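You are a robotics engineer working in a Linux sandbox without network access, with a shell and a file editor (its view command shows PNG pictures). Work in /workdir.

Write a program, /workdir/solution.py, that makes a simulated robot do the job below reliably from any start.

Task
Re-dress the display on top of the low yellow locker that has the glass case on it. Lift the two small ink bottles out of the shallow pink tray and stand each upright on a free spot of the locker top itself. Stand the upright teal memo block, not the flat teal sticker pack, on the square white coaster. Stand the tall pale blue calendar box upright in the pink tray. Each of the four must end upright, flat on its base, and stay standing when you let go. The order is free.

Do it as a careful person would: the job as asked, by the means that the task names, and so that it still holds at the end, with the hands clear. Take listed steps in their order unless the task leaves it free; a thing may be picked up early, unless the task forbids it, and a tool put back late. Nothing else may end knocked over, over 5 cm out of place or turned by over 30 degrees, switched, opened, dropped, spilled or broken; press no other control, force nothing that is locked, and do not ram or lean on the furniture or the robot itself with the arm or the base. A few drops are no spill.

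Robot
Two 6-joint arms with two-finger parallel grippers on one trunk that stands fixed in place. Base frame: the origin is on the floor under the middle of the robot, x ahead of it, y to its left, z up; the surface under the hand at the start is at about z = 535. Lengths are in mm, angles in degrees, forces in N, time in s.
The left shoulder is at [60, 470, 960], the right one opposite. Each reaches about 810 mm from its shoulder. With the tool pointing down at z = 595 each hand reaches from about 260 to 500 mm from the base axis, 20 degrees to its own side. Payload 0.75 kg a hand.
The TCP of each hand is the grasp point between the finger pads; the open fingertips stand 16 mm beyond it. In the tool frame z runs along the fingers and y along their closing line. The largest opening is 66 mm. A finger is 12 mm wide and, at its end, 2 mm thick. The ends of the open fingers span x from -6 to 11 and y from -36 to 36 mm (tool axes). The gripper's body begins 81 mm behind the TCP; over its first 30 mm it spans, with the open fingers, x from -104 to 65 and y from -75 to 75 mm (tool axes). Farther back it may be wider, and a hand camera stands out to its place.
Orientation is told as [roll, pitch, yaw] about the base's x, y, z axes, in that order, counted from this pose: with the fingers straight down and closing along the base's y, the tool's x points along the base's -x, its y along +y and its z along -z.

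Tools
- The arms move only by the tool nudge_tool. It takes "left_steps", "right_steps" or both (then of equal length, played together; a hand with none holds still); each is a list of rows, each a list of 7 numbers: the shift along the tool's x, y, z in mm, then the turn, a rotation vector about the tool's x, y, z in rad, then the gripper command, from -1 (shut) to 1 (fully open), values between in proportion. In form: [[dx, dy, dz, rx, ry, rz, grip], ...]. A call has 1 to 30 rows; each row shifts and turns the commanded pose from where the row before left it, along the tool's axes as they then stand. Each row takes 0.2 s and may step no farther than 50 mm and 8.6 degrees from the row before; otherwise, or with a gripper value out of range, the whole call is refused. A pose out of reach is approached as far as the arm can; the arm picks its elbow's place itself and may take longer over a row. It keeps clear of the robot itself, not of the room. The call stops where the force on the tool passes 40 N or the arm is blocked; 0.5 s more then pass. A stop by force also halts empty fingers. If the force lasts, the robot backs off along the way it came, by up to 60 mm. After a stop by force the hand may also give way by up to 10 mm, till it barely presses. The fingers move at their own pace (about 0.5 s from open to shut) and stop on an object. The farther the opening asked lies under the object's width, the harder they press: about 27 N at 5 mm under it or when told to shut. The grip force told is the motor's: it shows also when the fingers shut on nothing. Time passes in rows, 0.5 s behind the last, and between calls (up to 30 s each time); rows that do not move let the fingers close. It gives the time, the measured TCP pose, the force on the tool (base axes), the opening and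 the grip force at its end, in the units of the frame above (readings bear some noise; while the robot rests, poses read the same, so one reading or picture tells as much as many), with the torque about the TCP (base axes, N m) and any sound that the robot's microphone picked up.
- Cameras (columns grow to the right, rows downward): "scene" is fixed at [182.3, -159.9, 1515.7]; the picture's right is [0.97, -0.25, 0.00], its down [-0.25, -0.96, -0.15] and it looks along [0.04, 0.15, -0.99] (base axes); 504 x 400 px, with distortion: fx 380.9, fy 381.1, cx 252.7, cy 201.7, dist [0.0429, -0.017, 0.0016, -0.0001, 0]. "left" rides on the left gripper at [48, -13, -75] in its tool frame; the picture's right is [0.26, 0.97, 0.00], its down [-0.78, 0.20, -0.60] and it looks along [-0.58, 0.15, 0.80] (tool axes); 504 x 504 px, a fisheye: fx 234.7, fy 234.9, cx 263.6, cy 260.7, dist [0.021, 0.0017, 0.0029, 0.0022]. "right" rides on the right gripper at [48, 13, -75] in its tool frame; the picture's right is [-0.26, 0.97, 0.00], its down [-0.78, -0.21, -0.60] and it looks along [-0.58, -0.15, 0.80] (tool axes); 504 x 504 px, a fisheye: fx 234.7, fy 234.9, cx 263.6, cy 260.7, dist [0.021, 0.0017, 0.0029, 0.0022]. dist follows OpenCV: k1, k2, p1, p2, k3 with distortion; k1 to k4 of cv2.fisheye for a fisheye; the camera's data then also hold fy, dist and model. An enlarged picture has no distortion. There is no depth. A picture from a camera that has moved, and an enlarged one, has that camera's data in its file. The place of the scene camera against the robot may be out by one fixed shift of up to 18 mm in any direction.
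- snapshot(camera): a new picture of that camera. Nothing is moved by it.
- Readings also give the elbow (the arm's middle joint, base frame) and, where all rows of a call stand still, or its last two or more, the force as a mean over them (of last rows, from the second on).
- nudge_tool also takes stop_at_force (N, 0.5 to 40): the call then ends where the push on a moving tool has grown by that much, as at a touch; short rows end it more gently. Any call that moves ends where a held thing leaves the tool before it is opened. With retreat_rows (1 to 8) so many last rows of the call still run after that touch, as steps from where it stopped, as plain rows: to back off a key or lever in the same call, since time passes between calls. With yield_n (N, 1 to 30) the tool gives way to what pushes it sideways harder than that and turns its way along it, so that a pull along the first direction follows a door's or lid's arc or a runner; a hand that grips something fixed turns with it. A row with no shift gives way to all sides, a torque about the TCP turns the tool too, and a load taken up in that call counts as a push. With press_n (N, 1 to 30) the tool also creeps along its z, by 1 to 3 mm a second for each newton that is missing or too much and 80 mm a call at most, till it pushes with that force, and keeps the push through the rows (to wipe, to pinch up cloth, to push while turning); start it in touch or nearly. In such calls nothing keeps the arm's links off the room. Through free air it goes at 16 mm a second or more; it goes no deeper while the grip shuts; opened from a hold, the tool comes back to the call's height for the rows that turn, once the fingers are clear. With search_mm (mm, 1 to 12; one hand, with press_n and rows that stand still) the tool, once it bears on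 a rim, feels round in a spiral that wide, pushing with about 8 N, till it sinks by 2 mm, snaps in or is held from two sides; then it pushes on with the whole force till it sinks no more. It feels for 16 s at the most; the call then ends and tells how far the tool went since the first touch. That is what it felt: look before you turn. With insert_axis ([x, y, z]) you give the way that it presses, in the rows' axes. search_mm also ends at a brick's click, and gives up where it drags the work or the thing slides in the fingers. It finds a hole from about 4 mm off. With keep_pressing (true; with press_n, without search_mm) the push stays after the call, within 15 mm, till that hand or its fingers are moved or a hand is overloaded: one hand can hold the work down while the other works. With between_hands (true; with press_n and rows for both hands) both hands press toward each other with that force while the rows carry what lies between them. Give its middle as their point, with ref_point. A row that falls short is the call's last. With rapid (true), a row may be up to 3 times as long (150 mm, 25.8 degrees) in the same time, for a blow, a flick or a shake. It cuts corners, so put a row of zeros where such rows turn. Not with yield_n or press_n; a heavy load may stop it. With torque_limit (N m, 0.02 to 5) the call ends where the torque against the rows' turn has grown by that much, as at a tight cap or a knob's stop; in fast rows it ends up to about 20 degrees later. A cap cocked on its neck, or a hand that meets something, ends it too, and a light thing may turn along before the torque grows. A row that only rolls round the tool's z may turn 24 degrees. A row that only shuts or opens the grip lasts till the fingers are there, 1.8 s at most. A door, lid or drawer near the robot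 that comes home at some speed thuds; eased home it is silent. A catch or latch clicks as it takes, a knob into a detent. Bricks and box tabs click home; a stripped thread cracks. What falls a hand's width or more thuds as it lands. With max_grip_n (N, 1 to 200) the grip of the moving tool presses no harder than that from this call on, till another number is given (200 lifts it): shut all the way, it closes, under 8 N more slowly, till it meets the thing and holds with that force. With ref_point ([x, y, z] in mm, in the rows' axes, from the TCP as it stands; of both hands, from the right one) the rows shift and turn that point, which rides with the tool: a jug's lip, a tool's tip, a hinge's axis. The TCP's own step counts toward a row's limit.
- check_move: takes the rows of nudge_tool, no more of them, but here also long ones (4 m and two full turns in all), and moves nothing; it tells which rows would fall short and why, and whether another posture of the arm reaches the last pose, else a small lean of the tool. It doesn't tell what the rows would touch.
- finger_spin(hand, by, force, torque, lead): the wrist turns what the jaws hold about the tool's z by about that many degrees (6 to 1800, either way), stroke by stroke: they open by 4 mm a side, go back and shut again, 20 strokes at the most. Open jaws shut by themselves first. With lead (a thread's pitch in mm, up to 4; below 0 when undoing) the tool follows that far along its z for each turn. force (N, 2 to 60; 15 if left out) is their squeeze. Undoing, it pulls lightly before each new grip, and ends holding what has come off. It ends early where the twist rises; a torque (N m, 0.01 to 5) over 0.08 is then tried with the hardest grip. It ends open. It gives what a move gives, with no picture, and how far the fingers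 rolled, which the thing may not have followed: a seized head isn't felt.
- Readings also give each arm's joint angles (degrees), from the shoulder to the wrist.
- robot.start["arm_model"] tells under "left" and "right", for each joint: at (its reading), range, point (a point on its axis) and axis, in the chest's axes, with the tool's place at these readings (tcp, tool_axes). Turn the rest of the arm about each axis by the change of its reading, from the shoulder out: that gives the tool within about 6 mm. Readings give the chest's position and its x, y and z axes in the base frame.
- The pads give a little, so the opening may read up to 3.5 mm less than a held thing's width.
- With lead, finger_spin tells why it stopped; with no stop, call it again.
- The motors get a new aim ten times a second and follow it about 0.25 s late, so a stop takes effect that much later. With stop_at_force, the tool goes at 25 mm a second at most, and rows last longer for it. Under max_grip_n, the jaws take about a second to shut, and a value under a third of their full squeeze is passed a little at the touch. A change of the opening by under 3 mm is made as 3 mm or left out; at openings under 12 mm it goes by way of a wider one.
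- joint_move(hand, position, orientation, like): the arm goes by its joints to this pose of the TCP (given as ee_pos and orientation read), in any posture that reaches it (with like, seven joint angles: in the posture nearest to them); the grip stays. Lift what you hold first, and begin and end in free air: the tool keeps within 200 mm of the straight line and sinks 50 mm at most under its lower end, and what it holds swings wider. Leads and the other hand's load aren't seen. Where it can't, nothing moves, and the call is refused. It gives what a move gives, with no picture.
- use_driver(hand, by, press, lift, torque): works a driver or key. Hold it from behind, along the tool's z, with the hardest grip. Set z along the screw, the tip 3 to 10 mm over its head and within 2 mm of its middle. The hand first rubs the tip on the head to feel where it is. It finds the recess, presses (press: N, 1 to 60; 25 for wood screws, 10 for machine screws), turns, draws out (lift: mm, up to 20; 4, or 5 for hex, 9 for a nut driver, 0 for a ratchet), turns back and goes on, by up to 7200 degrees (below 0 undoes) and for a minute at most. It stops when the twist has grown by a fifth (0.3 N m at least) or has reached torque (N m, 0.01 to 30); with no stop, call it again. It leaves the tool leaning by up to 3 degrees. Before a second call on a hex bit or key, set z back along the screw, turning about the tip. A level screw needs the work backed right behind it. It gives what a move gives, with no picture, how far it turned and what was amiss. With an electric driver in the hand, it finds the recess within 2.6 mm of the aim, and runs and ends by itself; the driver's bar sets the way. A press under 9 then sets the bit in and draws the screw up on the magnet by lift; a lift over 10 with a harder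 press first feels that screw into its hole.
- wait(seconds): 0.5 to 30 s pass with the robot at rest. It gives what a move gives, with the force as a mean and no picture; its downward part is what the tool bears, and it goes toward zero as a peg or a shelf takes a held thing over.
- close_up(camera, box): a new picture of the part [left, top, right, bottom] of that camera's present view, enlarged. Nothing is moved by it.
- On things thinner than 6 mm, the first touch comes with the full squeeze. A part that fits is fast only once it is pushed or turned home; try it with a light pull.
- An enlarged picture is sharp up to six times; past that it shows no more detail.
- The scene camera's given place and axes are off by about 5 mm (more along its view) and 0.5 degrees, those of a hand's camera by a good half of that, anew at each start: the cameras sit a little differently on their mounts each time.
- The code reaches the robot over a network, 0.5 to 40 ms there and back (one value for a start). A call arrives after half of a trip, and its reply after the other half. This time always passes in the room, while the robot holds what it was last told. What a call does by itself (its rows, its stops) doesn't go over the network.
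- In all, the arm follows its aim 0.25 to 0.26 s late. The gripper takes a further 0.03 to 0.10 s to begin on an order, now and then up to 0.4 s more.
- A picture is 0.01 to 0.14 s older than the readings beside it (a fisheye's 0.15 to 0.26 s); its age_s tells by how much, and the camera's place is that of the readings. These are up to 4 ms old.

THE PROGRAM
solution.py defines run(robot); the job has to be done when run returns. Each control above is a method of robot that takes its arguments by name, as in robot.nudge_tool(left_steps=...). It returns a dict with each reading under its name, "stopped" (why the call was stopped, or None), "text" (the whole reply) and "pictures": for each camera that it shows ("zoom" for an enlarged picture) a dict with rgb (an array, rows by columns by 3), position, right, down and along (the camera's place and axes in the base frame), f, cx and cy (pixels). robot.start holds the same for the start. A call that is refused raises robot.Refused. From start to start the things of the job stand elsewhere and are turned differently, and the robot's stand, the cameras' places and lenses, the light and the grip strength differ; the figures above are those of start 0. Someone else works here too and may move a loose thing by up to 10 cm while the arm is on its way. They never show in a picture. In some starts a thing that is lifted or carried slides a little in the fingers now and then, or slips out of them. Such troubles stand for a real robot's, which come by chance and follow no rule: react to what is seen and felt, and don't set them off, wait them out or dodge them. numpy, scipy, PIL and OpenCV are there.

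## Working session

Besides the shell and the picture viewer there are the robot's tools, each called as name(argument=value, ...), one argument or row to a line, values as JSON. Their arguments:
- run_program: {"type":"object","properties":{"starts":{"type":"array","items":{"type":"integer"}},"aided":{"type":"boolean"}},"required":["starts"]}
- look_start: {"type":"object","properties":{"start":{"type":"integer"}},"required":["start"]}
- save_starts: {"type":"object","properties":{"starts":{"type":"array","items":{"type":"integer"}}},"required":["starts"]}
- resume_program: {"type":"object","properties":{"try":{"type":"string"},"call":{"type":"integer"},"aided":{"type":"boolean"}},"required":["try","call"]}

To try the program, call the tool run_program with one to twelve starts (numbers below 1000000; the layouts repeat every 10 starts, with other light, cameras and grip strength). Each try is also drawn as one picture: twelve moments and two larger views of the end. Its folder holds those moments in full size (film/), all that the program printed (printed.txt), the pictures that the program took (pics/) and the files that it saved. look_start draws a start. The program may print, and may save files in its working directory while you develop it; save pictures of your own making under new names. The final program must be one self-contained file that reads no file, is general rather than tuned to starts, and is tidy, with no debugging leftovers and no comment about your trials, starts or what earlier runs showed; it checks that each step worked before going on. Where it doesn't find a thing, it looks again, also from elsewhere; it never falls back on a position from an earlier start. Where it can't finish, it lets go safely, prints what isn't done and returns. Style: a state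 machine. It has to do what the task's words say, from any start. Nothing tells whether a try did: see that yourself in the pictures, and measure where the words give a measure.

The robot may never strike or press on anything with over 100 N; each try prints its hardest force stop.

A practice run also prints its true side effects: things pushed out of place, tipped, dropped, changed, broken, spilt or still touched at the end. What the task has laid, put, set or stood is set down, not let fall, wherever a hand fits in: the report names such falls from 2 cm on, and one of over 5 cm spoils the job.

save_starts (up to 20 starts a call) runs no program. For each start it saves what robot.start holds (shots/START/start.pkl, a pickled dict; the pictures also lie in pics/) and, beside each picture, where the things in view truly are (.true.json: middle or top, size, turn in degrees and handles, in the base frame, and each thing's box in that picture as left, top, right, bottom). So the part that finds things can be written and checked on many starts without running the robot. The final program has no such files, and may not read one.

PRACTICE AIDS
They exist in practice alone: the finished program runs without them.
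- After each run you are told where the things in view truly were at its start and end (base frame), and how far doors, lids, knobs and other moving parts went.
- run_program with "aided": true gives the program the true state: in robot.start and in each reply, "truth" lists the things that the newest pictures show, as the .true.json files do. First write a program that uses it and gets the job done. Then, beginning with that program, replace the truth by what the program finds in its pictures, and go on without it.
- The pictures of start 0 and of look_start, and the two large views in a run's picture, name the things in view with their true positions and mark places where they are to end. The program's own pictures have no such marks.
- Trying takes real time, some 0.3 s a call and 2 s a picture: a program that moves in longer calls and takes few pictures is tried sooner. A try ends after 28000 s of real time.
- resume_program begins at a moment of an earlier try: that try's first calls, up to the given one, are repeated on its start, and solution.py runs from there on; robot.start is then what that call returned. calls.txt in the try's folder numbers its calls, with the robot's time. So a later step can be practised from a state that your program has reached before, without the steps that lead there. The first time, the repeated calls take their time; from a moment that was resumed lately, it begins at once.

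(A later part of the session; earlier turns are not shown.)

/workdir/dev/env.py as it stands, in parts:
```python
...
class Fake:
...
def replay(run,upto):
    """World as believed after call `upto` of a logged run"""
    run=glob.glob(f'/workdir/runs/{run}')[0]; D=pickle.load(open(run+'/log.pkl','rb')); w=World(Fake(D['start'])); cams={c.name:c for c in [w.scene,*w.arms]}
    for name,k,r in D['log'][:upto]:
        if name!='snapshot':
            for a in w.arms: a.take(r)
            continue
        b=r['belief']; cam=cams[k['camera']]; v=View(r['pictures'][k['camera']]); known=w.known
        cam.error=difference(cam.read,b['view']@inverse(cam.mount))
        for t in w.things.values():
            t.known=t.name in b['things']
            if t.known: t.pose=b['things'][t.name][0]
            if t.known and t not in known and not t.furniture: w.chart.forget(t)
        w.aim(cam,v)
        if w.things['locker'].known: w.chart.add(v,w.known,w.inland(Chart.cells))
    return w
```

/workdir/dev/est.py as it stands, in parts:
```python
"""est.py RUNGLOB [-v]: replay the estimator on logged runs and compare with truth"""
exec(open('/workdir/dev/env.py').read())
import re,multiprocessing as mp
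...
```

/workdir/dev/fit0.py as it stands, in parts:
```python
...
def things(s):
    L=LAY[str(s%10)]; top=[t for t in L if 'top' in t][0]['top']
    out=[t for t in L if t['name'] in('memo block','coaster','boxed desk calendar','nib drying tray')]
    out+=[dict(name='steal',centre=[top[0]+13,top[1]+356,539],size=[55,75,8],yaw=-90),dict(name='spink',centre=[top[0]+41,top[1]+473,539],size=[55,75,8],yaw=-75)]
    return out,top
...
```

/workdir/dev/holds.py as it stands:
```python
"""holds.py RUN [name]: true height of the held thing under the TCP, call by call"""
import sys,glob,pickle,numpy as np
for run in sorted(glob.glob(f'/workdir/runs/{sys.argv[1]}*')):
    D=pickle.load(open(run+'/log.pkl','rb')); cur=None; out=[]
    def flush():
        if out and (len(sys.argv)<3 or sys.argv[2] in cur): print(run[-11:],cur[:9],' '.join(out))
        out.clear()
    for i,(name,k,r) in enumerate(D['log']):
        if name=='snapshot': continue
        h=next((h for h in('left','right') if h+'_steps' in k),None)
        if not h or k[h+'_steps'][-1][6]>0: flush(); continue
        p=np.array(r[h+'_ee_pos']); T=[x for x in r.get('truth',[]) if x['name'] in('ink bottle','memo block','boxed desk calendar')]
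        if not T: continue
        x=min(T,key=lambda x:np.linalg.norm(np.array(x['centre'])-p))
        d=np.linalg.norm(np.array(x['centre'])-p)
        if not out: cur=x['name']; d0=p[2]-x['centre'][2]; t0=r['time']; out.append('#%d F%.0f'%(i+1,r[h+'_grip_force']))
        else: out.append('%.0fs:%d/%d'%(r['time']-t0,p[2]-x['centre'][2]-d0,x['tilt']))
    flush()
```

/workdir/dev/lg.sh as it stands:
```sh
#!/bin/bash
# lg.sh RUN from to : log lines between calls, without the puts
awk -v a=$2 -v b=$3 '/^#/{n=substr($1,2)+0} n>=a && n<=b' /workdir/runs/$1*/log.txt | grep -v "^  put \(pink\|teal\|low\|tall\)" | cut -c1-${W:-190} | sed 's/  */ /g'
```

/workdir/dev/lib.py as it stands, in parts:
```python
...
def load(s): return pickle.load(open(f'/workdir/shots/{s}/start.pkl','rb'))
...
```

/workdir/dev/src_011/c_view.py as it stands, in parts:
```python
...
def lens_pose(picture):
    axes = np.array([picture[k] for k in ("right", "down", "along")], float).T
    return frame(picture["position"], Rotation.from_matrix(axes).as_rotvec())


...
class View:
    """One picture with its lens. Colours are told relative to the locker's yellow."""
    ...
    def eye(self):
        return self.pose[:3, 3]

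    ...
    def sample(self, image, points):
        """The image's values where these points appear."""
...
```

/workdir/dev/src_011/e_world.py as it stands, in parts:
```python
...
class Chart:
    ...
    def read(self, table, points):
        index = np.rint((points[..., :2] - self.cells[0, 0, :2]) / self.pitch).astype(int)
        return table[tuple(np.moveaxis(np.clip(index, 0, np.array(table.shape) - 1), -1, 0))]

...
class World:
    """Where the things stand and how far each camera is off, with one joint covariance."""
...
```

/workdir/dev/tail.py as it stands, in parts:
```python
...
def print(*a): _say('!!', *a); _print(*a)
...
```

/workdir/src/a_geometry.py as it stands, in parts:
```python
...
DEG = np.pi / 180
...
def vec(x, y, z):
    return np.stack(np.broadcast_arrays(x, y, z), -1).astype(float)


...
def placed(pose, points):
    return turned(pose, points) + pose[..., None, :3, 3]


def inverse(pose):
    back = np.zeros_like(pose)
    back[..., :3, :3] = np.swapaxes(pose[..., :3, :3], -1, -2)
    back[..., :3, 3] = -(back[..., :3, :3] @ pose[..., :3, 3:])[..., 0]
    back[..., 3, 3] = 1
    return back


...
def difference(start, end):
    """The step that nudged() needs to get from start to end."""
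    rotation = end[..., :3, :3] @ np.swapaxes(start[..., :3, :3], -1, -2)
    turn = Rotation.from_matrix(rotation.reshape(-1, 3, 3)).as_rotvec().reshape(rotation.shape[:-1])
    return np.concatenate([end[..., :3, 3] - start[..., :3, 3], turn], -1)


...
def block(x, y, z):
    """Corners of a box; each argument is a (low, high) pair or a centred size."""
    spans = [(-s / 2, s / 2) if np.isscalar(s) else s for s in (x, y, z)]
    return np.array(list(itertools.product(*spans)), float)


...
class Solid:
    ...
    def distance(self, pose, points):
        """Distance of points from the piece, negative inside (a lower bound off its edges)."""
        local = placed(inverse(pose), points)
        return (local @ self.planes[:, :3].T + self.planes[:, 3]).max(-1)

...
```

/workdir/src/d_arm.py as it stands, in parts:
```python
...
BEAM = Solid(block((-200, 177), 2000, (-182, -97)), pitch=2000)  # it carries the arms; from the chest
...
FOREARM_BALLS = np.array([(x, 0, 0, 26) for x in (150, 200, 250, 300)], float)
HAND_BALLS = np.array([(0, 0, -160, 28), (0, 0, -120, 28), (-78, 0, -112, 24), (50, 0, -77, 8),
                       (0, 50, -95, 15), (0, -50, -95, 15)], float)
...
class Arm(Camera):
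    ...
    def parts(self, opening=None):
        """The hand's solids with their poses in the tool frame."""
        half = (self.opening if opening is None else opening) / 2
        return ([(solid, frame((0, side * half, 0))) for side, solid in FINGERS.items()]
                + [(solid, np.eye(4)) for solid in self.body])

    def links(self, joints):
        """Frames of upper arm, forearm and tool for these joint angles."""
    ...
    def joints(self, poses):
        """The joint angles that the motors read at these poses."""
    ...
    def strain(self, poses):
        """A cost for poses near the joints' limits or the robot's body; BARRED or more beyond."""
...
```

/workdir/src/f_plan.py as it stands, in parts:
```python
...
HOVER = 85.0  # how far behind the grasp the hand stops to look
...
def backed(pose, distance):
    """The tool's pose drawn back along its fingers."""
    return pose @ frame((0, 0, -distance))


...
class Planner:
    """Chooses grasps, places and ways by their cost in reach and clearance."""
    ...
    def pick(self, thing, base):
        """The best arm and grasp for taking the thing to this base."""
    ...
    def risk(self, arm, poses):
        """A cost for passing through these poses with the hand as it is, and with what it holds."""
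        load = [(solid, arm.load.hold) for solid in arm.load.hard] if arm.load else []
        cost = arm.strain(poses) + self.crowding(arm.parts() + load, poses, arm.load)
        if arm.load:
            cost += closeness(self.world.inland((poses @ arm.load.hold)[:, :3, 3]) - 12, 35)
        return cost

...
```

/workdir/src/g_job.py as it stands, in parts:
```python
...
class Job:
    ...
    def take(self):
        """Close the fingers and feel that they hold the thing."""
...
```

```bash
cd /workdir && dev/lg.sh 012_start28 16 120; python3 dev/holds.py 012_start28 ink | cut -c1-400
```

```text
#16 move r 2 [ 330.5 -197.9 571. ] err [-0.9 -2.5 -0.1 -0.3 0.3 -0.1] F [-2.6 -4.1 6.2] w 65.9
#17 move r 2 [ 330.5 -197.9 571. ] err [ 0.4 1. 0.3 -0. -0.1 -0.1] F [-3.9 -5.4 7.7] w 65.9
#18 look r 0.3s [ 22.3 -16.4 3. -0. 2.3 -4.5] tra 100/54 coa 92/36 cal 100/28 whi 96/59 bla 91/54 tea 0/50 tal 28/19
== take
 put white-capped bottle [ 331.1 -198.1 538.9] yaw 163 up 1.00 
== lift
#20 move r 5 [ 331.5 -196.4 596.6] err [-1.2 -0.2 -1.7 0. -0. 0.1] F [ 6.5 9.9 -14.8] w 41.2
#21 move r 2 [ 331.5 -196.4 596.6] err [ 0.5 -0.4 0.7 -0. 0. -0.1] F [ 1.8 4.6 -11.7] w 41.2
 put white-capped bottle [ 329.7 -200.6 564.3] yaw 163 up 1.00 
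 put white-capped bottle [ 335.5 -199.2 548.4] yaw 165 up 0.99 
#22 look r 2.1s [ 21.9 -16.3 3. 0.1 2.3 -4.5] tra 95/43 mem 0/12 cal 100/38 whi 91/54 bla 84/59 tea 0/57 tal 63/30 hold [-15.3 -3.5 46.6 118.2 116. 27.6]
!! lift: the white-capped bottle does not sit in the fingers as it did
== recover
== try_again
#24 look r 0.3s [ 21.7 -16.4 3. 0.2 2.3 -4.5] tra 100/45 mem 0/12 cal 100/38 whi 95/54 bla 91/54 tea 0/57 tal 72/30 hold [-15.2 -3.5 46.7 118.5 116.1 27.2]
== set_aside
#25 move r 5 [ 338.4 -195.4 594.1] err [-2.9 0.4 -0.1 -0.2 -0. -0.2] F [ -9.8 -10.9 9. ] w 41.2
== set_down
#26 move r 2 [ 338.4 -195.4 594.1] err [-0.2 0.8 -0.4 -0. 0.1 -0.1] F [-8.8 -9.1 7.8] w 41.2
#27 look r 0.3s [ 21.3 -14.6 3.6 0.4 2.6 -4.3] tra 100/43 cal 100/30 whi 100/57 bla 82/52 tea 0/23 tal 44/25 hold [-14.9 -3.5 46.9 118.8 116.1 26.9]
#28 move r 4 [ 338.2 -195.4 590.5] err [-0.1 1.7 1.1 0.3 0.2 0.2] F [2.8 6.3 4.5] w 41.2
#29 move r 4 [ 338.2 -195.4 587.6] err [ 0.8 2.1 3.7 0.1 -0.4 0.2] F [-4.2 -4. 13.1] w 41.2
== release
 put white-capped bottle [ 336.8 -198.7 539. ] yaw 165 up 1.00 
#31 move r 13 [ 354.9 -162.2 680.7] err [-1. -3.9 -2.5 -0.3 0.2 -0.7] F [-1.2 -2.4 -9.1] w 65.9
#32 look r 0.4s [ 19.9 -14. 3.5 0.7 2.9 -3.8] loc 86/13 tra 100/84 coa 100/39 mem 58/30 cal 100/56 whi 88/77 bla 90/68 tea 57/100 pin 7/100 tal 80/58 low 80/13
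== choose
pick white-capped bottle 1.1s cost 20.7 right at [ 335.8 -199.8 539. ] tool z [-0.38, 0.13, -0.91] q [38.4 12.7 78.3 26.8 40.2 30.8]
== approach
 route 0.0s cost 0 [ 354. -167. 685.] [ 390. -219. 685.]
#33 move r 25 [ 389.8 -218.6 685.2] err [-1.3 4.3 -0.3 0.6 -0. 0.5] F [ 12.1 8. -11.2] w 65.9
#34 look r 0.3s [25.4 -8.2 7. 2.4 2.4 -3.8] loc 49/30 tra 97/89 coa 100/65 cal 100/62 whi 81/84 bla 83/68
#35 move r 12 [ 359.7 -208.3 614.9] err [ 2. 0.1 2.5 0.3 0. -0.1] F [-8.1 -6.3 8.3] w 65.9
#36 move r 2 [ 359.7 -208.3 614.9] err [ 1. 1.1 -0.1 -0. -0.3 -0.1] F [1.7 0.1 5.4] w 65.9
#37 move r 2 [ 359.7 -208.3 614.9] err [-1.1 -0.7 -0.9 -0.2 0. -0. ] F [2.3 1.8 1.2] w 65.9
#38 move r 2 [ 359.7 -208.3 614.9] err [-1.2 -0.6 0.4 -0. 0.2 0.2] F [-4.7 -2.6 -0.6] w 65.9
#39 look r 0.2s [26.4 -8.1 5.7 1.9 2.6 -4.3] loc 44/16 tra 100/71 coa 100/15 cal 89/38 whi 93/75 bla 83/68
#40 move r 8 [ 341.4 -201.7 571. ] err [ 1.5 -0.9 -0.6 0. -0.1 -0.5] F [-6.6 -6. 10.8] w 65.9
#41 move r 2 [ 341.4 -201.7 571. ] err [ 0. 0.3 -0.1 -0.3 0. 0.5] F [-5.8 -5.5 -0.7] w 65.9
#42 look r 0.2s [27. -8.1 5.8 1.8 2.5 -4.5] loc 19/12 tra 100/63 cal 85/28 whi 96/68 bla 88/20
== take
 put white-capped bottle [ 336.1 -198.2 538.9] yaw 160 up 1.00 
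== lift
#44 move r 5 [ 342. -200.2 596.7] err [-0.5 -1.3 -2.7 -0.2 -0. 0.1] F [ 8. 6.9 -16. ] w 33.2
#45 move r 2 [ 342. -200.2 596.7] err [-0.3 -0.4 -0.1 -0.2 0.1 -0.1] F [ 8.2 5.4 -14.7] w 33.2
#46 look r 0.2s [27. -7.8 5.9 1.7 2.6 -4.4] loc 25/13 tra 96/54 cal 83/24 whi 96/70 bla 85/31 hold [ -8.1 -0.1 32.3 175.9 -0.2 37.2]
== carry
 route 0.0s cost 1 [ 341. -200. 597.] [ 309. -406. 597.]
 route 0.0s cost 1000
 route 0.0s cost 1000
 route 0.0s cost 1000
 route 0.0s cost 1000
 route 0.0s cost 1000
 route 0.0s cost 1000
 route 0.0s cost 1000
 route 0.0s cost 1 [ 341. -200. 597.] [ 309. -406. 597.]
#47 move r 7 [ 334.7 -241.4 596.8] err [ 1. 0.1 0.8 0.2 0.1 -0.2] F [ 9.8 8. -15.7] w 33.2
#48 look r 0.2s [25. -8.9 5.4 1.7 2.7 -4.5] loc 25/15 tra 95/47 cal 88/18 whi 100/59 hold [ -7.8 0. 32.3 175.9 -0.3 36.8]
#49 move r 7 [ 328.2 -282.6 596.8] err [ 1.5 1.8 0. 0.1 -0.4 -0.2] F [ 9.1 7.1 -15. ] w 33.2
#50 look r 0.2s [24.2 -8.7 5.9 1.5 2.9 -4.8] loc 34/14 whi 96/56 hold [ -8.1 -0. 32.6 175.9 -0.5 36.9]
#51 move r 7 [ 321.7 -323.9 596.8] err [0.5 0.7 0.5 0.1 0. 0.4] F [ 8.7 6.4 -15.3] w 33.2
#52 look r 0.2s [24.1 -8.8 6.1 1.5 2.9 -5.1] whi 92/61 low 0/11 hold [ -8.1 0.1 32.8 175.8 -0.5 36.8]
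#53 move r 7 [ 315.3 -365.2 596.8] err [ 0.7 2.3 0.1 0.4 -0.3 0.1] F [ 5.6 5.7 -14.7] w 33.2
#54 look r 0.2s [23.8 -7. 8.5 2.4 1.1 -4.2] tra 61/43 whi 96/63 bla 30/22 low 0/16 hold [ -8.1 0.2 32.8 175.7 -0.7 36.8]
#55 move r 7 [ 308.8 -406.5 596.8] err [-1. 2.5 -0.1 -0. 0.5 0. ] F [3.3 5.2 1.2] w 33.2
#56 look r 0.3s [23.7 -7.2 9.2 2.5 0.3 -4.2] tra 0/43 cal 0/12 whi 92/59 hold [ -8.2 0.2 32.6 175.7 -0.7 36.9]
== line_up
#57 move r 2 [ 310.9 -407.4 597.2] err [-2.1 0.6 -0.9 -0.1 -0.4 0.2] F [4.9 4.3 0.8] w 33.2
#58 move r 3 [ 310.9 -407.4 586.1] err [-0.9 -1.2 -0. -0.3 0.1 -0.2] F [-3.3 -0.8 9.2] w 33.2
#59 move r 2 [ 310.9 -407.4 586.1] err [-0.2 -0.1 -0.6 0.3 0.2 0.2] F [-0.7 1.5 -9.6] w 33.2
#60 look r 0.3s [23.8 -7.2 9.3 2.5 0.2 -4.1] tra 0/37 whi 92/63 hold [ -8.2 0.1 32.6 175.7 -0.8 37. ]
== set_down
#61 move r 3 [ 310.8 -407.4 574.1] err [-1.6 0.6 0.4 -0.1 0.1 -0.4] F [-2.6 -1.6 10.4] w 33.2
#62 move r 2 [ 310.8 -407.4 574.1] err [-0. -0.1 -0.2 0. 0.1 -0.1] F [-4.2 0.3 9.4] w 33.2
#63 look r 0.2s [23.8 -7.2 9.3 2.5 0.2 -4.1] tra 0/31 whi 92/59 hold [ -8.2 0.2 32.7 175.8 -0.8 37. ]
#64 move r 2 [ 310.8 -407.3 574.2] err [-1.2 0.6 0.1 -0. -0.3 0.3] F [ 4.1 3.2 -1.4] w 33.2
#65 move r 2 [ 310.8 -407.3 574.2] err [-2. 0.1 -0. -0.3 -0. -0.2] F [-4. -3.8 1.4] w 33.2
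#66 move r 2 [ 310.8 -407.3 574.2] err [1.9 1.5 0.8 0.2 0. 0.1] F [-4.8 -0.9 -7.2] w 33.2
#67 move r 2 [ 310.8 -407.3 574.2] err [ 0.8 1.2 -0.7 0.2 -0.2 0.1] F [3.2 0.4 5.3] w 33.2
#68 look r 0.3s [23.8 -7.2 9.3 2.5 0.2 -4.1] tra 0/31 whi 89/63 hold [ -8.2 0.1 32.6 175.8 -0.9 37.1]
#69 move r 2 [ 310.8 -407.3 574.1] err [-1.5 -0.6 -0.2 0.1 -0.2 -0.1] F [ 5.8 2.1 -1. ] w 33.2
#70 move r 2 [ 310.8 -407.3 574.1] err [-1.4 -0.5 -0.1 -0.2 0.4 0.1] F [-5.3 -1.5 -6. ] w 33.2
#71 move r 2 [ 310.8 -407.3 574.1] err [1.2 0.6 0.4 0.1 0. 0.1] F [-4.4 -0.3 -8.3] w 33.2
#72 move r 2 [ 310.8 -407.3 574.1] err [ 0.4 0.7 -0. -0. -0.2 0. ] F [4.8 0.5 0.8] w 33.2
#73 look r 0.2s [23.8 -7.2 9.3 2.5 0.2 -4.1] tra 0/31 whi 92/61 hold [ -8.2 0.1 32.6 175.8 -0.9 37.1]
#74 move r 2 [ 310.8 -407.3 574.1] err [-2.3 -0.4 -0.3 -0.2 0. -0.1] F [6.1 2.7 0.5] w 33.2
#75 move r 2 [ 310.8 -407.3 574.1] err [-0.6 0.3 -0.6 0. 0.3 0. ] F [-5.4 -2.3 -7.1] w 33.2
#76 look r 0.3s [23.8 -7.2 9.3 2.5 0.2 -4.1] tra 0/31 whi 92/61 hold [ -8.2 0.1 32.5 175.8 -0.9 37.2]
#77 move r 4 [ 310.8 -407.3 570.2] err [ 1.2 1.3 2.9 0.3 -0.2 0.2] F [ 0.6 -0.7 15.8] w 33.2
#78 move r 4 [ 310.8 -407.3 569. ] err [ 1.2 0.3 2.3 -0.2 -0.7 0.1] F [-1.9 -1.5 27.1] w 33.2
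!! set_down: the right arm stopped: stopped in row 6 (right hand): the force on the tool passed its limit at 40 N (the readings are from after the stop); the commanded pose is now the measur
== recover
== try_again
 put white-capped bottle [ 315.3 -414.6 538.2] yaw -79 up 1.00 
#81 look r 0.5s [23.8 -7.2 9.3 2.5 0.2 -4.1] tra 0/27 whi 86/65 hold [ -6.5 0.2 32.9 175.3 -0.8 38. ]
== lift
#82 move r 5 [ 313.7 -408.1 596.8] err [-2.5 0.7 -1.5 0.1 0. -0.1] F [ 3.2 2.6 -17.3] w 33.2
#83 move r 2 [ 313.7 -408.1 596.8] err [ 0.5 -0.8 0.1 -0.2 -0.1 0.4] F [ -1. 1.4 -11.3] w 33.2
#84 look r 0.2s [ 21.4 -16.9 0.7 -1.3 -1.5 -3. ] tra 41/25 whi 87/70 hold [ -6.8 0.3 32.7 175.1 -0.7 38.5]
== carry
 route 0.0s cost 25 [ 314. -420. 597.] [ 308. -405. 597.]
 route 0.0s cost 1000
 route 0.0s cost 1000
 route 0.0s cost 1000
 route 0.0s cost 1000
 route 0.0s cost 1000
 route 0.0s cost 1000
 route 0.0s cost 1000
 route 0.0s cost 25 [ 314. -420. 597.] [ 308. -405. 597.]
#85 move r 4 [ 308.3 -404.7 596.5] err [-1.6 1.3 -0.7 0.1 0.2 -0.3] F [ 3.3 2.8 -15.2] w 33.2
#86 look r 0.2s [ 22.1 -22.9 1.8 -1. -1.1 -4.9] tra 57/39 whi 88/59 hold [ -7.1 0.3 32.6 174.9 -0.5 38.9]
== line_up
#87 move r 2 [ 307.4 -404.3 596.6] err [-3. 0.1 -1.4 0.2 0.2 0. ] F [ 2. -1.1 3.3] w 33.2
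#88 move r 3 [ 307.4 -404.3 585.5] err [-0.8 -0.2 1. -0.3 0.2 0.2] F [-4.4 -2.3 10. ] w 33.2
#89 move r 2 [ 307.4 -404.3 585.5] err [ 0.3 -0.4 -0.6 -0.2 -0. 0. ] F [-4.8 -1.9 9.6] w 33.2
#90 look r 0.2s [ 22.6 -22.9 2.3 -1. -1.2 -5.1] tra 43/33 cal 66/12 whi 92/59 hold [ -7.7 0.4 32.5 174.6 -0.5 39.7]
#91 move r 2 [ 307.3 -404.5 585.6] err [-1.1 2. -0.5 0.2 -0.2 0. ] F [5.3 2.2 2.3] w 33.2
#92 move r 2 [ 307.3 -404.5 585.6] err [-1.5 -1.7 -0.3 -0. 0.3 -0.1] F [ 0.5 2.9 -8.3] w 33.2
#93 move r 2 [ 307.3 -404.5 585.6] err [ 1.4 1.9 1.3 0. -0.1 0.2] F [-2.1 -2.4 -8. ] w 33.2
#94 move r 2 [ 307.3 -404.5 585.6] err [-0.5 -0.4 -0.3 0. -0.4 -0.4] F [ 3.6 2.9 -0.7] w 33.2
#95 look r 0.2s [ 22.6 -23.1 2.4 -1.1 -1.2 -5.1] tra 56/33 cal 50/12 whi 96/75 hold [ -8.3 0.3 32.1 174.4 -0.3 40.6]
== set_down
#96 move r 3 [ 307. -404.7 573.5] err [-2.5 -0.3 -1.2 -0.1 0.1 0. ] F [-2.6 -3.4 9. ] w 33.2
#97 move r 2 [ 307. -404.7 573.5] err [ 1.2 1.1 1.1 0. -0.2 0.2] F [ -1.8 0.7 -10. ] w 33.2
#98 move r 2 [ 307. -404.7 573.5] err [ 0.4 -0.4 -0.4 0. -0.1 -0. ] F [0.7 1.7 6.4] w 33.2
#99 look r 0.2s [ 22.9 -22.9 2.7 -1.1 -1.2 -5.2] tra 63/22 cal 66/12 whi 96/72 hold [ -8.6 0.3 32.2 174.3 -0.2 41.2]
#100 move r 2 [ 306.9 -404.7 573.6] err [-2.5 0.3 -0.4 0.1 0.2 -0.5] F [ 0.8 -2. 5.3] w 33.2
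#101 move r 2 [ 306.9 -404.7 573.6] err [-0.1 0.5 -0.3 0.2 0.1 0.7] F [-0.5 2.7 -6.7] w 33.2
#102 look r 0.2s [ 23.1 -22.6 2.9 -1.1 -1.2 -5.2] tra 45/22 cal 50/12 whi 93/72 hold [ -8.7 0.4 32. 174.1 -0.2 41.6]
#103 move r 4 [ 307. -404.7 569.6] err [-2.7 -0. -0.1 -0.1 0.2 -0.4] F [-3.3 -3.6 9.2] w 33.2
#104 move r 4 [ 307. -404.7 565.5] err [-0.5 0.2 0.3 -0.2 0.2 -0.2] F [-4.6 -1. 10.2] w 33.2
#105 move r 4 [ 307. -404.7 561.8] err [ 3.9 1.2 2.9 0.1 -0.7 0.8] F [-3.1 -0.1 22.7] w 33.2
== release
 put white-capped bottle [ 310.1 -412.3 535. ] yaw -78 up 1.00 
#107 move r 13 [ 296.5 -361.7 650.9] err [ 1.5 0.6 0.8 0.3 -0.3 -0.4] F [ 5.3 3.7 -14.7] w 65.9
#108 look r 0.3s [ 21.6 -22.9 1.8 -0.8 -0.2 -5. ] loc 63/18 tra 95/91 coa 16/65 cal 93/30 whi 90/75 bla 84/75 tal 0/16
== choose
pick black-capped bottle 0.8s cost 12.5 right at [ 348.3 -131.1 538.9] tool z [0.3, -0.09, -0.95] q [ 61.7 13.6 78.7 -42.8 24.8 -68.1]
== approach
 route 0.0s cost 1000
!! approach: there is no clear way for the right hand
== recover
== back_off
#110 move r 11 [ 287.5 -327.1 722.7] err [ 0.8 -0.9 -0.7 -0.3 0.3 -0.2] F [ -0.8 -4.1 -10.7] w 65.9
#112 look r 0.4s [ 18.8 -22.5 1.7 -0.2 1. -4.7] loc 55/34 tra 88/91 coa 94/94 cal 100/54 whi 77/79 bla 84/72 tea 19/100 pin 0/65
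== survey
 route 0.0s cost 2 [ 287. -328. 850.] [ 300. -450. 850.]
!! survey: the right arm fell short of its goal
== recover
== back_off
#116 move r 11 [ 281.3 -294.5 808.6] err [ 2.7 -0.6 -0. -0.1 -0.2 -0.5] F [ 1.3 -2.6 -10.7] w 65.9
 put black-capped bottle [ 347.9 -131.5 538.9] yaw 164 up 1.00 
 put black-capped bottle [ 342. -132. 539.] yaw 80 up 1.00 
 put black-capped bottle [ 345. -132. 539.] yaw -172 up 1.00 
 put black-capped bottle [ 345. -132. 539.] yaw 120 up 1.00 
#118 look r 1.9s [ 17.5 -20.9 2.1 0.4 2.7 -4.4] loc 61/43 tra 84/93 coa 100/92 mem 88/45 cal 100/100 whi 80/79 bla 68/65 tea 57/100 pin 46/100 tal 100/38
== survey
 route 0.0s cost 1 [ 284. -293. 850.] [ 300. -450. 850.]
#119 move r 28 [ 300. -450. 850.] err [-3.1 3.8 -1. 0.9 -0.1 0.4] F [12.9 3.9 -4.9] w 65.9
#120 look s 0.2s [ 1. -4.7 6.1 0.7 0.3 -0.3] loc 77/38 tra 97/100 coa 97/100 mem 85/100 cal 100/100 whi 90/68 bla 81/72 tea 100/100 pin 96/100 tal 91/100 low 100/75
== choose
pick black-capped bottle 0.8s cost 14.9 right at [ 348. -130.9 538.8] tool z [-0.2, 0.06, -0.98] q [49.4 10.8 67.8 13.5 38.2 49.7]
== approach
 route 0.0s cost 0 [ 373. -138. 849.] [ 373. -138. 693.]
012_start28 ink bottl #19 F29 2s:14/0 3s:17/1 7s:17/1 10s:16/7 11s:16/7 13s:16/6 15s:16/6
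012_start28 ink bottl #43 F29 2s:0/0 3s:0/0 6s:0/0 9s:1/1 11s:2/2 14s:2/3 16s:0/4 18s:1/4 20s:1/4 21s:1/4 23s:1/4 24s:0/4 26s:1/4 27s:1/4 28s:0/4 29s:1/4 31s:0/4 32s:0/4 34s:1/4 35s:0/4 37s:0/4 38s:1/4 40s:0/3 42s:0/0 43s:0/0 44s:0/0 47s:0/0 48s:0/0 51s:1/4 52s:1/4 54s:0/3 55s:0/3 57s:1/3 58s:1/3 59s:0/3 60s:1/3 62s:0/2 64s:0/2 65s:0/2 66s:0/2 68s:0/2 70s:0/1 71s:0/1 73s:0/0
012_start28 ink bottl #135 F30 2s:0/0 3s:0/0 6s:0/0 9s:0/1 11s:1/0 14s:1/1 16s:2/1 17s:1/0 19s:2/0 20s:2/0 24s:2/0 28s:2/0 30s:1/0
```

```bash
cd /workdir && export OMP_NUM_THREADS=1 OPENBLAS_NUM_THREADS=1 && SZ=504 COLS=2 python3 dev/show.py 012_start28 52 54 56 84 && sed -n 108,118p runs/012_start28/calls.txt | cut -c1-250; python3 - <<'EOF'
import pickle,numpy as np
D=pickle.load(open('/workdir/runs/012_start28/log.pkl','rb'))
for i in (109,112,113,114,115):
    n,k,r=D['log'][i]
    print(i+1,n,len(k.get('right_steps',[])),r.get('right_ee_pos'),r.get('right_orientation'),r.get('right_joint angles'),r.get('stopped'))
EOF
```

```text
108 162.5 s snapshot
109 165.0 s nudge_tool
110 168.1 s nudge_tool
111 169.4 s nudge_tool
112 169.4 s snapshot
113 170.8 s nudge_tool
114 172.3 s nudge_tool
115 173.6 s nudge_tool
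116 176.7 s nudge_tool
117 178.0 s nudge_tool
118 178.0 s snapshot
110 nudge_tool 13 [266.8, -305.1, 720.2] [-0.6, 25.7, 106.7] [53.9, 31.7, 0.0, 129.3, -33.3, 39.7, -23.2] None
113 nudge_tool 30 [267.5, -303.9, 732.8] [-1.2, 25.3, 106.5] [54.0, 29.0, 0.0, 130.0, -32.5, 40.9, -24.3] None
114 nudge_tool 5 [269.1, -304.7, 733.9] [-2.8, 24.5, 101.8] [53.2, 28.6, 0.0, 130.1, -31.8, 40.6, -21.4] None
115 nudge_tool 4 [269.3, -304.4, 734.1] [-2.8, 24.4, 101.8] [53.2, 28.6, 0.0, 130.0, -31.8, 40.6, -21.4] None
116 nudge_tool 13 [265.3, -272.5, 806.9] [-3.0, 24.5, 101.2] [57.2, 17.8, 0.0, 125.0, -23.3, 55.5, -28.3] None
```

View /workdir/view/o.png

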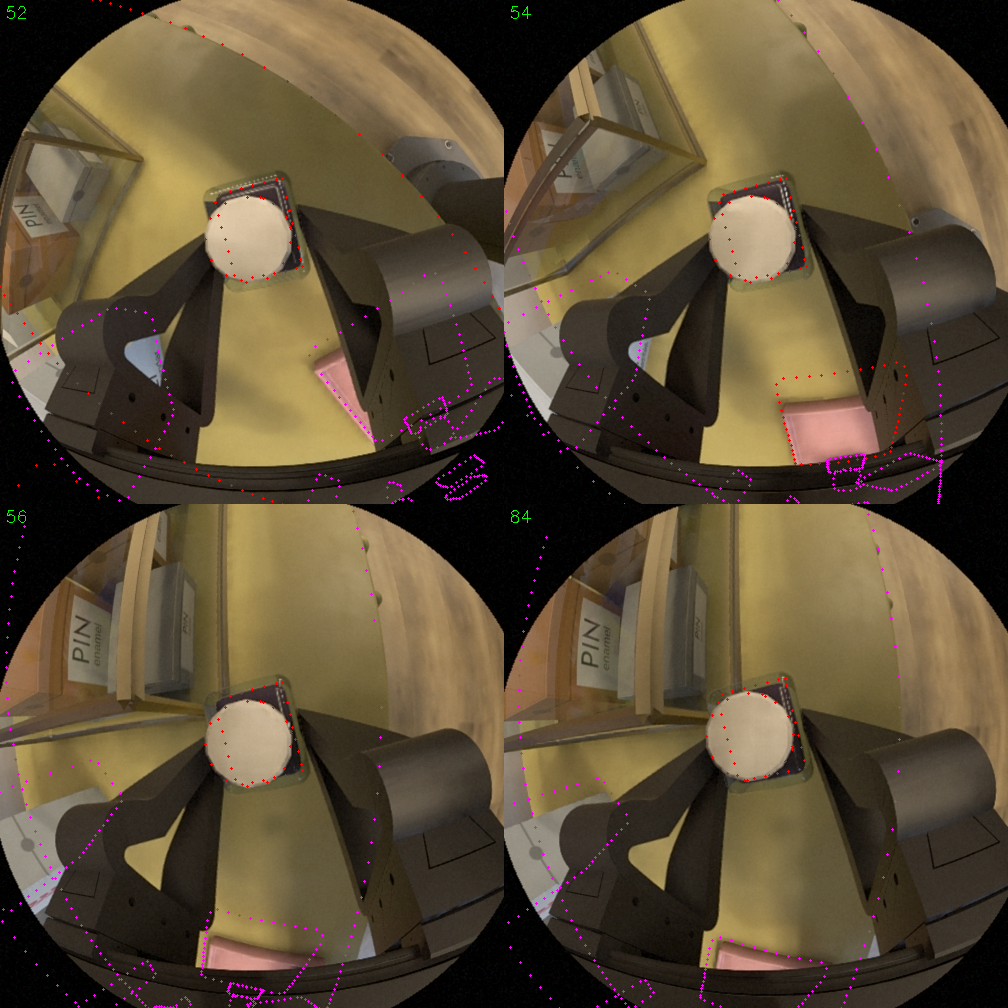

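```bash
cd /workdir && export OMP_NUM_THREADS=1 OPENBLAS_NUM_THREADS=1 && cat dev/est.py | head -40; cat > /tmp/a.py <<'EOF'
exec(open('/workdir/dev/env.py').read())
w=replay('012_start28',115); a=w.arms[1]
j=a.joints(a.pose); L=a.links(j)
for link,balls in zip(L[1:],(FOREARM_BALLS,HAND_BALLS)): print(BEAM.distance(a.chest,placed(link,balls[:,:3]))-balls[:,3])
print([BEAM.distance(a.chest,placed(L[2]@p,s.skin)).min().round() for s,p in a.parts()])
# rail horizon
D=pickle.load(open('/workdir/runs/012_start28/log.pkl','rb')); r=D['log'][53][2]; v=View(r['pictures']['right']); a.take(r); v.pose=a.mount
for az in (170,180,190,200):
    el=np.arange(0,12,1.)*DEG; d=vec(np.cos(el)*np.cos(az*DEG),np.cos(el)*np.sin(az*DEG),np.sin(el)); print(az,v.sample(v.rgb[...,0],v.eye+300*d).round())
w=replay('012_start28',108); P=Planner(w); a=w.arms[1]; t=w.things['black-capped bottle']
c,arm,g=P.pick(t,w.things['locker']); print(c,P.risk(a,np.array([a.pose,backed(g,HOVER+40)])),a.strain(np.array([a.pose,backed(g,HOVER),backed(g,HOVER+40)])),backed(g,HOVER+40)[:3,3],a.joints(backed(g,HOVER+40))/DEG)
EOF
python3 /tmp/a.py
```

```text
"""est.py RUNGLOB [-v]: replay the estimator on logged runs and compare with truth"""
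exec(open('/workdir/dev/env.py').read())
import re,multiprocessing as mp
cv2.setNumThreads(1)
def events(run):
    """{call number: [events before that call's look]} from log.txt"""
    E={}; state=thing=base=arm=None; n=0; held=False; prev=None
    for l in open(run+'/log.txt'):
        m=re.match(r'#(\d+)',l)
        if m: n=int(m[1])
        if l.startswith('pick') and ' at ' in l:
            m2=re.match(r'pick (.*) \d+\.\ds cost \S+ (\w+)',l); thing,arm=m2[1],m2[2]; base=BASES[thing]
        if l.startswith('=='): prev,state=state,l.split()[1]
        if m and ' look ' in l:
            ev=E.setdefault(n,{}); h='hold' in l
            if h and not held: ev['attach']=(arm,thing)
            if held and not h: ev['detach']=arm
            held=h
            ev['state']=state; ev['thing']=thing
            ev['doubted']=base if state=='carry' and base!='locker' else thing if state in('approach','release','recover') else None
            ev['all']=state in('survey','finish')
    return E
def truth_of(name,T,p):
    c=[x for x in T if NAMES.get(x['name'],'?') in name and 'glass' not in name]
    return min(c,key=lambda x:np.linalg.norm(np.array(x['centre'])-p)) if c else None
def one(run):
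    D=pickle.load(open(run+'/log.pkl','rb')); w=World(Fake(D['start'])); cams={c.name:c for c in [w.scene,*w.arms]}; E=events(run); L=D['log']; out=[]; rec=[]
    puts=[]; put0=w.put
    grip=1
    for i,(name,k,r) in enumerate(L):
        n=i+1
        if name!='snapshot':
            for a in w.arms: a.take(r)
            for h in HANDS:
                if h+'_steps' in k:
                    g=k[h+'_steps'][-1][6]; nxt=next((E[j] for j in sorted(E) if j>n),{})
                    if g<0 and 'attach' in nxt and not cams[h].load: w.attach(cams[h],w.things[nxt['attach'][1]]); w.things[nxt['attach'][1]].handled=True
                    if g>.9 and cams[h].load: w.detach(cams[h])
            continue
        ev=E[n]; cam=cams[k['camera']]; old={t:(t.pose.copy() if t.known else None) for t in w.things.values()}
[166.4 119.9  73.4  40. ]
[ 43.2  48.5  39.1  83.5  16.2 113.5]
[np.float64(110.0), np.float64(27.0), np.float64(0.0), np.float64(24.0), np.float64(31.0), np.float64(60.0)]Traceback (most recent call last):
  File "/tmp/a.py", line 7, in <module>
    D=pickle.load(open('/workdir/runs/012_start28/log.pkl','rb')); r=D['log'][53][2]; v=View(r['pictures']['right']); a.take(r); v.pose=a.mount
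                                                                                                                      ~~~~~~^^^
  File "<string>", line 531, in take
KeyError: 'right_ee_pos'
```

```bash
cd /workdir && export OMP_NUM_THREADS=1 OPENBLAS_NUM_THREADS=1 && sed -i 's/; a.take(r); v.pose=a.mount/; v.pose=a.mount/' /tmp/a.py && python3 /tmp/a.py; sed -n 40,80p dev/est.py
```

```text
[166.4 119.9  73.4  40. ]
[ 43.2  48.5  39.1  83.5  16.2 113.5]
[np.float64(110.0), np.float64(27.0), np.float64(0.0), np.float64(24.0), np.float64(31.0), np.float64(60.0)]
170 [15. 22. 23. 25. 24. 54. 54. 57. 53. 54. 56. 54.]
180 [  8.  12.  12.  20.  23.  79. 174. 198. 209. 216. 219. 219.]
190 [ 12.  10.  10.  14.  19. 156. 148. 135. 127. 128. 148. 164.]
200 [ 21.  20.  26.  27.  41. 179. 177. 176. 177. 174. 174. 171.]
12.608398672532369 [   0.  2168.3] [   0.     0.9 2168.3] [ 305.1 -118.7  689.8] [ 67.2  33.8  91.  -32.9  32.7 -73.9]
        ev=E[n]; cam=cams[k['camera']]; old={t:(t.pose.copy() if t.known else None) for t in w.things.values()}
        w.robot.snapshot=lambda camera:r
        if 'args' in r: ev['all'],ev['doubted']=r['args']
        t0=time.process_time()
        w.look(cam,w.things.values() if ev['all'] else (),w.things.get(ev['doubted']))
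        dt=time.process_time()-t0
        T=r.get('truth',[]); ref=[(t,truth_of(t.name,T,t.pose[:3,3])) for t in (w.things['tray'],w.things['coaster']) if t.known]
        ref=[(t,x) for t,x in ref if x]
        if not ref: continue
        for t in w.known:
            x=truth_of(t.name,T,t.pose[:3,3])
            if not x or not t.size: continue
            b,y=min(ref,key=lambda q:np.linalg.norm(q[0].pose[:3,3]-t.pose[:3,3]))
            c=placed(t.pose,np.array([[0,0,t.size[2]/2]]))[0]
            e=c-x['centre']; e[:2]-=b.pose[:2,3]-y['centre'][:2]
            ey=((yawof(t.pose)-x['yaw'])-(yawof(b.pose)-y['yaw']+45)%90+45+90)%180-90
            tilt=np.degrees(np.arccos(min(1,t.pose[2,2])))
            rec.append(dict(run=run.split('/')[-1],n=n,name=t.name,state=ev['state'],focus=ev['thing']==t.name,held=bool(w.holder(t)),e=e,ey=ey,tilt=tilt,ttilt=x['tilt'],s=t.sighting,v=t.visible,cam=cam.name,dt=dt,
                            jump=old[t] is not None and not w.holder(t) and offset(old[t],t.pose)>12,pose=t.pose,view=cam.pose@cam.mount))
    return rec
def line(q): return '%s #%d %s %s%s e%s yaw %.0f tilt %.0f/%.0f sight %d/%d%s'%(q['run'][1:].replace('_start','s'),q['n'],q['state'],q['name'][:5],'*' if q['held'] else '',np.round(q['e']).astype(int),q['ey'],q['tilt'],q['ttilt'],100*q['s'],100*q['v'],' JUMP' if q['jump'] else '')
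if __name__=='__main__':
    runs=[r for a in sys.argv[1:] if a[0]!='-' for r in sorted(glob.glob(f'/workdir/runs/{a}'))]
    with mp.Pool(2) as p: R=sum(p.map(one,runs,1),[])
    pickle.dump(R,open('/workdir/dev/est.pkl','wb'))
    print('mean look time %.2f'%np.mean([q['dt'] for q in R]))
    for kind in ('white','black','calen','memo'):
        for held in (False,True):
            Q=[q for q in R if q['name'].startswith(kind) and q['held']==held and q['focus'] and q['cam']!='scene' and q['state'] not in('survey','finish')]
            if not Q: continue
            P=lambda a:np.percentile(a,[50,90,100]).round(1)
            print(kind,'held' if held else 'free',len(Q),'xy',P([np.hypot(*q['e'][:2]) for q in Q]),'z',P([abs(q['e'][2]) for q in Q]),'yaw',P([abs(q['ey']) for q in Q]),'tilt',P([abs(q['tilt']-q['ttilt']) for q in Q]),'sight',np.percentile([100*q['s'] for q in Q],[0,10,50]).round(),'vis',np.percentile([100*q['v'] for q in Q],[0,10,50]).round())
    bad=[q for q in R if q['jump'] or (q['focus'] and q['cam']!='scene' and q['state'] not in('survey','finish') and (np.linalg.norm(q['e'])>7 or abs(q['ey'])>10 or abs(q['tilt']-q['ttilt'])>5 or q['s']<.5 or q['v']<.15))]
    print(len(bad),'bad')
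    for q in bad[:60 if '-v' in sys.argv else 0]: print(line(q))
```

```bash
cd /workdir && export OMP_NUM_THREADS=1 OPENBLAS_NUM_THREADS=1 && cat > dev/drift.py <<'EOF'
"""how well can the hand's error at a later look be foretold from earlier ones?"""
exec(open('/workdir/dev/env.py').read())
import re
S=[]
for run in sorted(glob.glob('/workdir/runs/01[12]_*')):
    D=pickle.load(open(run+'/log.pkl','rb')); w=World(Fake(D['start'])); cams={c.name:c for c in w.arms}
    vis={}
    for l in open(run+'/log.txt'):
        m=re.match(r'#(\d+) look',l)
        if m: vis[int(m[1])]=({a:(int(b),int(c)) for a,b,c in re.findall(r'(\w{3}) (\d+)/(\d+)',l)},'hold' in l)
    fin=[r for n,k,r in D['log'] if n=='snapshot'][-1]['belief']['things']; seq={'left':[],'right':[]}; slack={}
    for i,(name,k,r) in enumerate(D['log']):
        if name!='snapshot':
            for a in w.arms: a.take(r)
            last=r; continue
        if k['camera']=='scene': continue
        a=cams[k['camera']]; V,held=vis[i+1]; b=r['belief']
        q=sum(v*(s>80) for n,(s,v) in V.items() if n in(('tra','coa') if held else ('tra','coa','cal','mem')))
        if q<60: continue
        ref='tray' if a.name=='right' else 'coaster'
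        G=fin[ref][0]@inverse(b['things'][ref][0])
        read=lens_pose(r['pictures'][a.name])@inverse(a.mount); true=G@b['view']@inverse(a.mount)
        a.error=np.zeros(6); j=a.joints(read)
        J=np.array([difference(a.links(j)[2],a.links(j+1e-4*e)[2])/1e-4 for e in np.eye(6)]).T
        seq[a.name].append(dict(read=read,e=difference(read,true),J=J,j=j,held=held,n=i+1,F=last[a.name+'_ft_force']))
    S+=[(run.split('/')[-1],h,s) for h,s in seq.items() if len(s)>5]
pickle.dump(S,open('/workdir/dev/drift.pkl','wb')); print(len(S),sum(len(s[2]) for s in S))
EOF
python3 dev/drift.py; cat > /tmp/b.py <<'EOF'
exec(open('/workdir/dev/env.py').read())
S=pickle.load(open('/workdir/dev/drift.pkl','rb')); U=np.array([1,1,1,1/DEG,1/DEG,1/DEG])
def skew(v): return np.cross(np.eye(3),v)
def design(x,kinds):
    R=x['read'][:3,:3]; p=x['read'][:3,3]; out=[]; sig=[]
    for k in kinds:
        if k=='const': out.append(np.eye(6)); sig+=[10]*3+[3*DEG]*3
        if k=='gauge': out.append(np.block([[np.eye(3),-skew(p-(350,-100,535))],[np.zeros((3,3)),np.eye(3)]])); sig+=[12]*3+[.5*DEG]*3
        if k=='joint': out.append(x['J']); sig+=[1*DEG]*3+[2.5*DEG]*3
        if k=='tool': out.append(np.kron(np.eye(2),R)); sig+=[3]*3+[1.5*DEG]*3
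    return np.hstack(out),np.array(sig)
N=np.array([1.5,1.5,1.5,.4*DEG,.4*DEG,.4*DEG])
for kinds in (['const'],['gauge','joint'],['gauge','tool'],['const','tool'],['gauge','joint','tool'],['const','joint','tool']):
    res=[];P=[]
    for run,h,s in S:
        A=np.vstack([design(x,kinds)[0]/N[:,None] for x in s]); sig=design(s[0],kinds)[1]; y=np.concatenate([x['e']/N for x in s])
        p=np.linalg.solve(A.T@A+np.diag(sig**-2.),A.T@y); res.append(((y-A@p).reshape(-1,6)*N*U)); P.append(p)
    res=np.vstack(res); print(kinds,res.std(0).round(2).tolist(),np.percentile(abs(res),99,axis=0)); P=np.array(P); print('    params rms',np.sqrt((P**2).mean(0))/np.where(sig<1,DEG,1))
EOF
python3 /tmp/b.py
```

```text
46 670
['const'] [2.35, 2.26, 1.26, 0.59, 0.68, 0.34] [6.6 7.3 3.3 1.7 1.9 1. ]
    params rms [11.2  9.4  3.8  1.4  1.4  3.8]
['gauge', 'joint'] [1.28, 1.23, 0.76, 0.27, 0.33, 0.23] [4.1 3.7 2.1 0.7 1.1 0.6]
    params rms [12.1 11.2  4.1  0.3  0.4  0.2  0.7  0.5  0.8  2.2  1.8  2.6]
['gauge', 'tool'] [1.77, 1.83, 1.63, 0.51, 0.53, 0.35] [5.7 5.3 4.8 1.4 1.6 0.9]
    params rms [10.4  9.8  4.9  1.   1.   0.5  2.4  1.9  3.8  0.8  0.8  3.5]
['const', 'tool'] [1.58, 1.45, 1.23, 0.4, 0.43, 0.34] [4.9 4.3 3.5 1.1 1.2 1. ]
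    params rms [11.   9.9  4.4  1.4  1.5  2.8  2.6  2.   3.2  0.6  1.   1.8]
['gauge', 'joint', 'tool'] [0.79, 0.71, 0.7, 0.21, 0.23, 0.21] [2.4 2.3 1.8 0.7 0.8 0.5]
    params rms [11.9 11.   3.4  0.3  0.3  0.2  0.6  0.3  0.7  2.1  1.7  1.9  1.9  1.3  1.5  0.3  0.3  0.7]
['const', 'joint', 'tool'] [0.85, 0.74, 0.91, 0.19, 0.2, 0.21] [2.6 2.5 2.4 0.5 0.6 0.5]
    params rms [12.3 10.8  2.8  0.7  0.6  1.3  0.7  0.3  0.7  1.9  1.6  1.5  2.   1.4  1.5  0.5  0.4  0.6]
```

```bash
cd /workdir && export OMP_NUM_THREADS=1 OPENBLAS_NUM_THREADS=1 && cat > /tmp/c.py <<'EOF'
exec(open('/workdir/dev/env.py').read())
S=pickle.load(open('/workdir/dev/drift.pkl','rb')); U=np.array([1,1,1,1/DEG,1/DEG,1/DEG])
def H(x): return np.hstack([np.eye(6),x['J'],np.kron(np.eye(2),x['read'][:3,:3])])
N=np.array([.7,.7,.7,.15*DEG,.15*DEG,.15*DEG])
def test(p0,q0,q1,qj,label):
    out={1:[],4:[]}; Z=[]
    for run,h,s in S:
        x=np.zeros(18); P=np.diag(p0**2)
        for i,m in enumerate(s):
            if i:
                way=min(np.linalg.norm(difference(s[i-1]['read'],m['read'])*(1,1,1,200,200,100)),200)
                q=np.r_[(q0+q1*way)*np.ones(3),(q0+q1*way)*.3*DEG*np.ones(3),qj*np.minimum(abs(m['j']-s[i-1]['j']),1)+0,np.zeros(6)]
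                P=P+np.diag(q**2)
            A=H(m); C=A@P@A.T+np.diag(N**2); K=P@A.T@np.linalg.inv(C); v=m['e']-A@x
            if i: Z.append(v@np.linalg.solve(C,v)/6)
            x=x+K@v; P=P-K@A@P
            for d in out:
                if i+d<len(s) and i>0: out[d].append((s[i+d]['e']-H(s[i+d])@x)*U)
    f=lambda r:'%s / %s'%(np.percentile(np.linalg.norm(r[:,:3],axis=1),[50,90,99]),np.percentile(np.linalg.norm(r[:,3:],axis=1),[50,90,99]))
    print(label,*[f(np.array(r)) for r in out.values()],'chi',np.percentile(Z,[50,90,99]),sep=' | ')
test(np.r_[[10]*3,np.array([2.5,2.5,5])*DEG,np.zeros(12)],.4,.04,0,'old')
p0=np.r_[[12,12,6],np.array([.4,.4,.4,.7,.4,.8,2.2,2,2.2])*DEG,[2.5]*3,[.3*DEG]*3]
for q0,q1,qj in ((.1,0,0),(.3,0,0),(.2,.003,0),(.3,.008,0),(.3,.016,0),(.2,.003,.005),(.2,.003,.015)): test(p0,q0,q1,qj,(q0,q1,qj))
p0[12:]=0; test(p0,.3,.008,0,'no tool')
p0[12:15]=2.5; test(p0,.3,.008,0,'tool shift only')
EOF
python3 /tmp/c.py
```

```text
old | [ 1.1  4.8 11.4] / [0.3 1.3 3.3] | [ 3.6  9.1 14.1] / [1.  2.3 3.6] | chi | [0.1 0.2 0.6]
(0.1, 0, 0) | [1.2 3.3 6.7] / [0.3 0.6 1.2] | [2.2 5.4 8.5] / [0.4 0.9 1.5] | chi | [ 0.8  3.2 11.3]
(0.3, 0, 0) | [1.1 3.2 6.9] / [0.3 0.6 1.1] | [2.2 5.2 9.2] / [0.4 0.9 1.5] | chi | [0.5 2.2 7.1]
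(0.2, 0.003, 0) | [1.  3.1 6.6] / [0.2 0.6 1.2] | [2.1 5.  9.6] / [0.4 0.9 1.6] | chi | [0.4 1.6 4.7]
(0.3, 0.008, 0) | [0.9 3.1 6.6] / [0.2 0.6 1.2] | [2.1 4.9 9.3] / [0.4 0.9 1.8] | chi | [0.2 0.8 2.2]
(0.3, 0.016, 0) | [0.9 3.3 7.2] / [0.2 0.7 1.3] | [2.2 5.2 9.2] / [0.5 1.  1.9] | chi | [0.1 0.4 1.2]
(0.2, 0.003, 0.005) | [1.  3.1 6.5] / [0.2 0.6 1.2] | [2.2 5.  8.5] / [0.4 0.9 1.6] | chi | [0.4 1.4 4.4]
(0.2, 0.003, 0.015) | [1.1 3.3 7. ] / [0.2 0.6 1.2] | [2.3 5.5 8.3] / [0.4 0.9 1.7] | chi | [0.3 1.2 3.9]
no tool | [1.  3.7 7.5] / [0.2 0.7 1.3] | [ 2.7  5.8 10.8] / [0.5 1.1 2.2] | chi | [0.2 1.1 2.7]
tool shift only | [1.  3.2 7.1] / [0.2 0.7 1.3] | [2.1 5.  9.2] / [0.5 1.1 2.2] | chi | [0.2 0.8 2.3]
```

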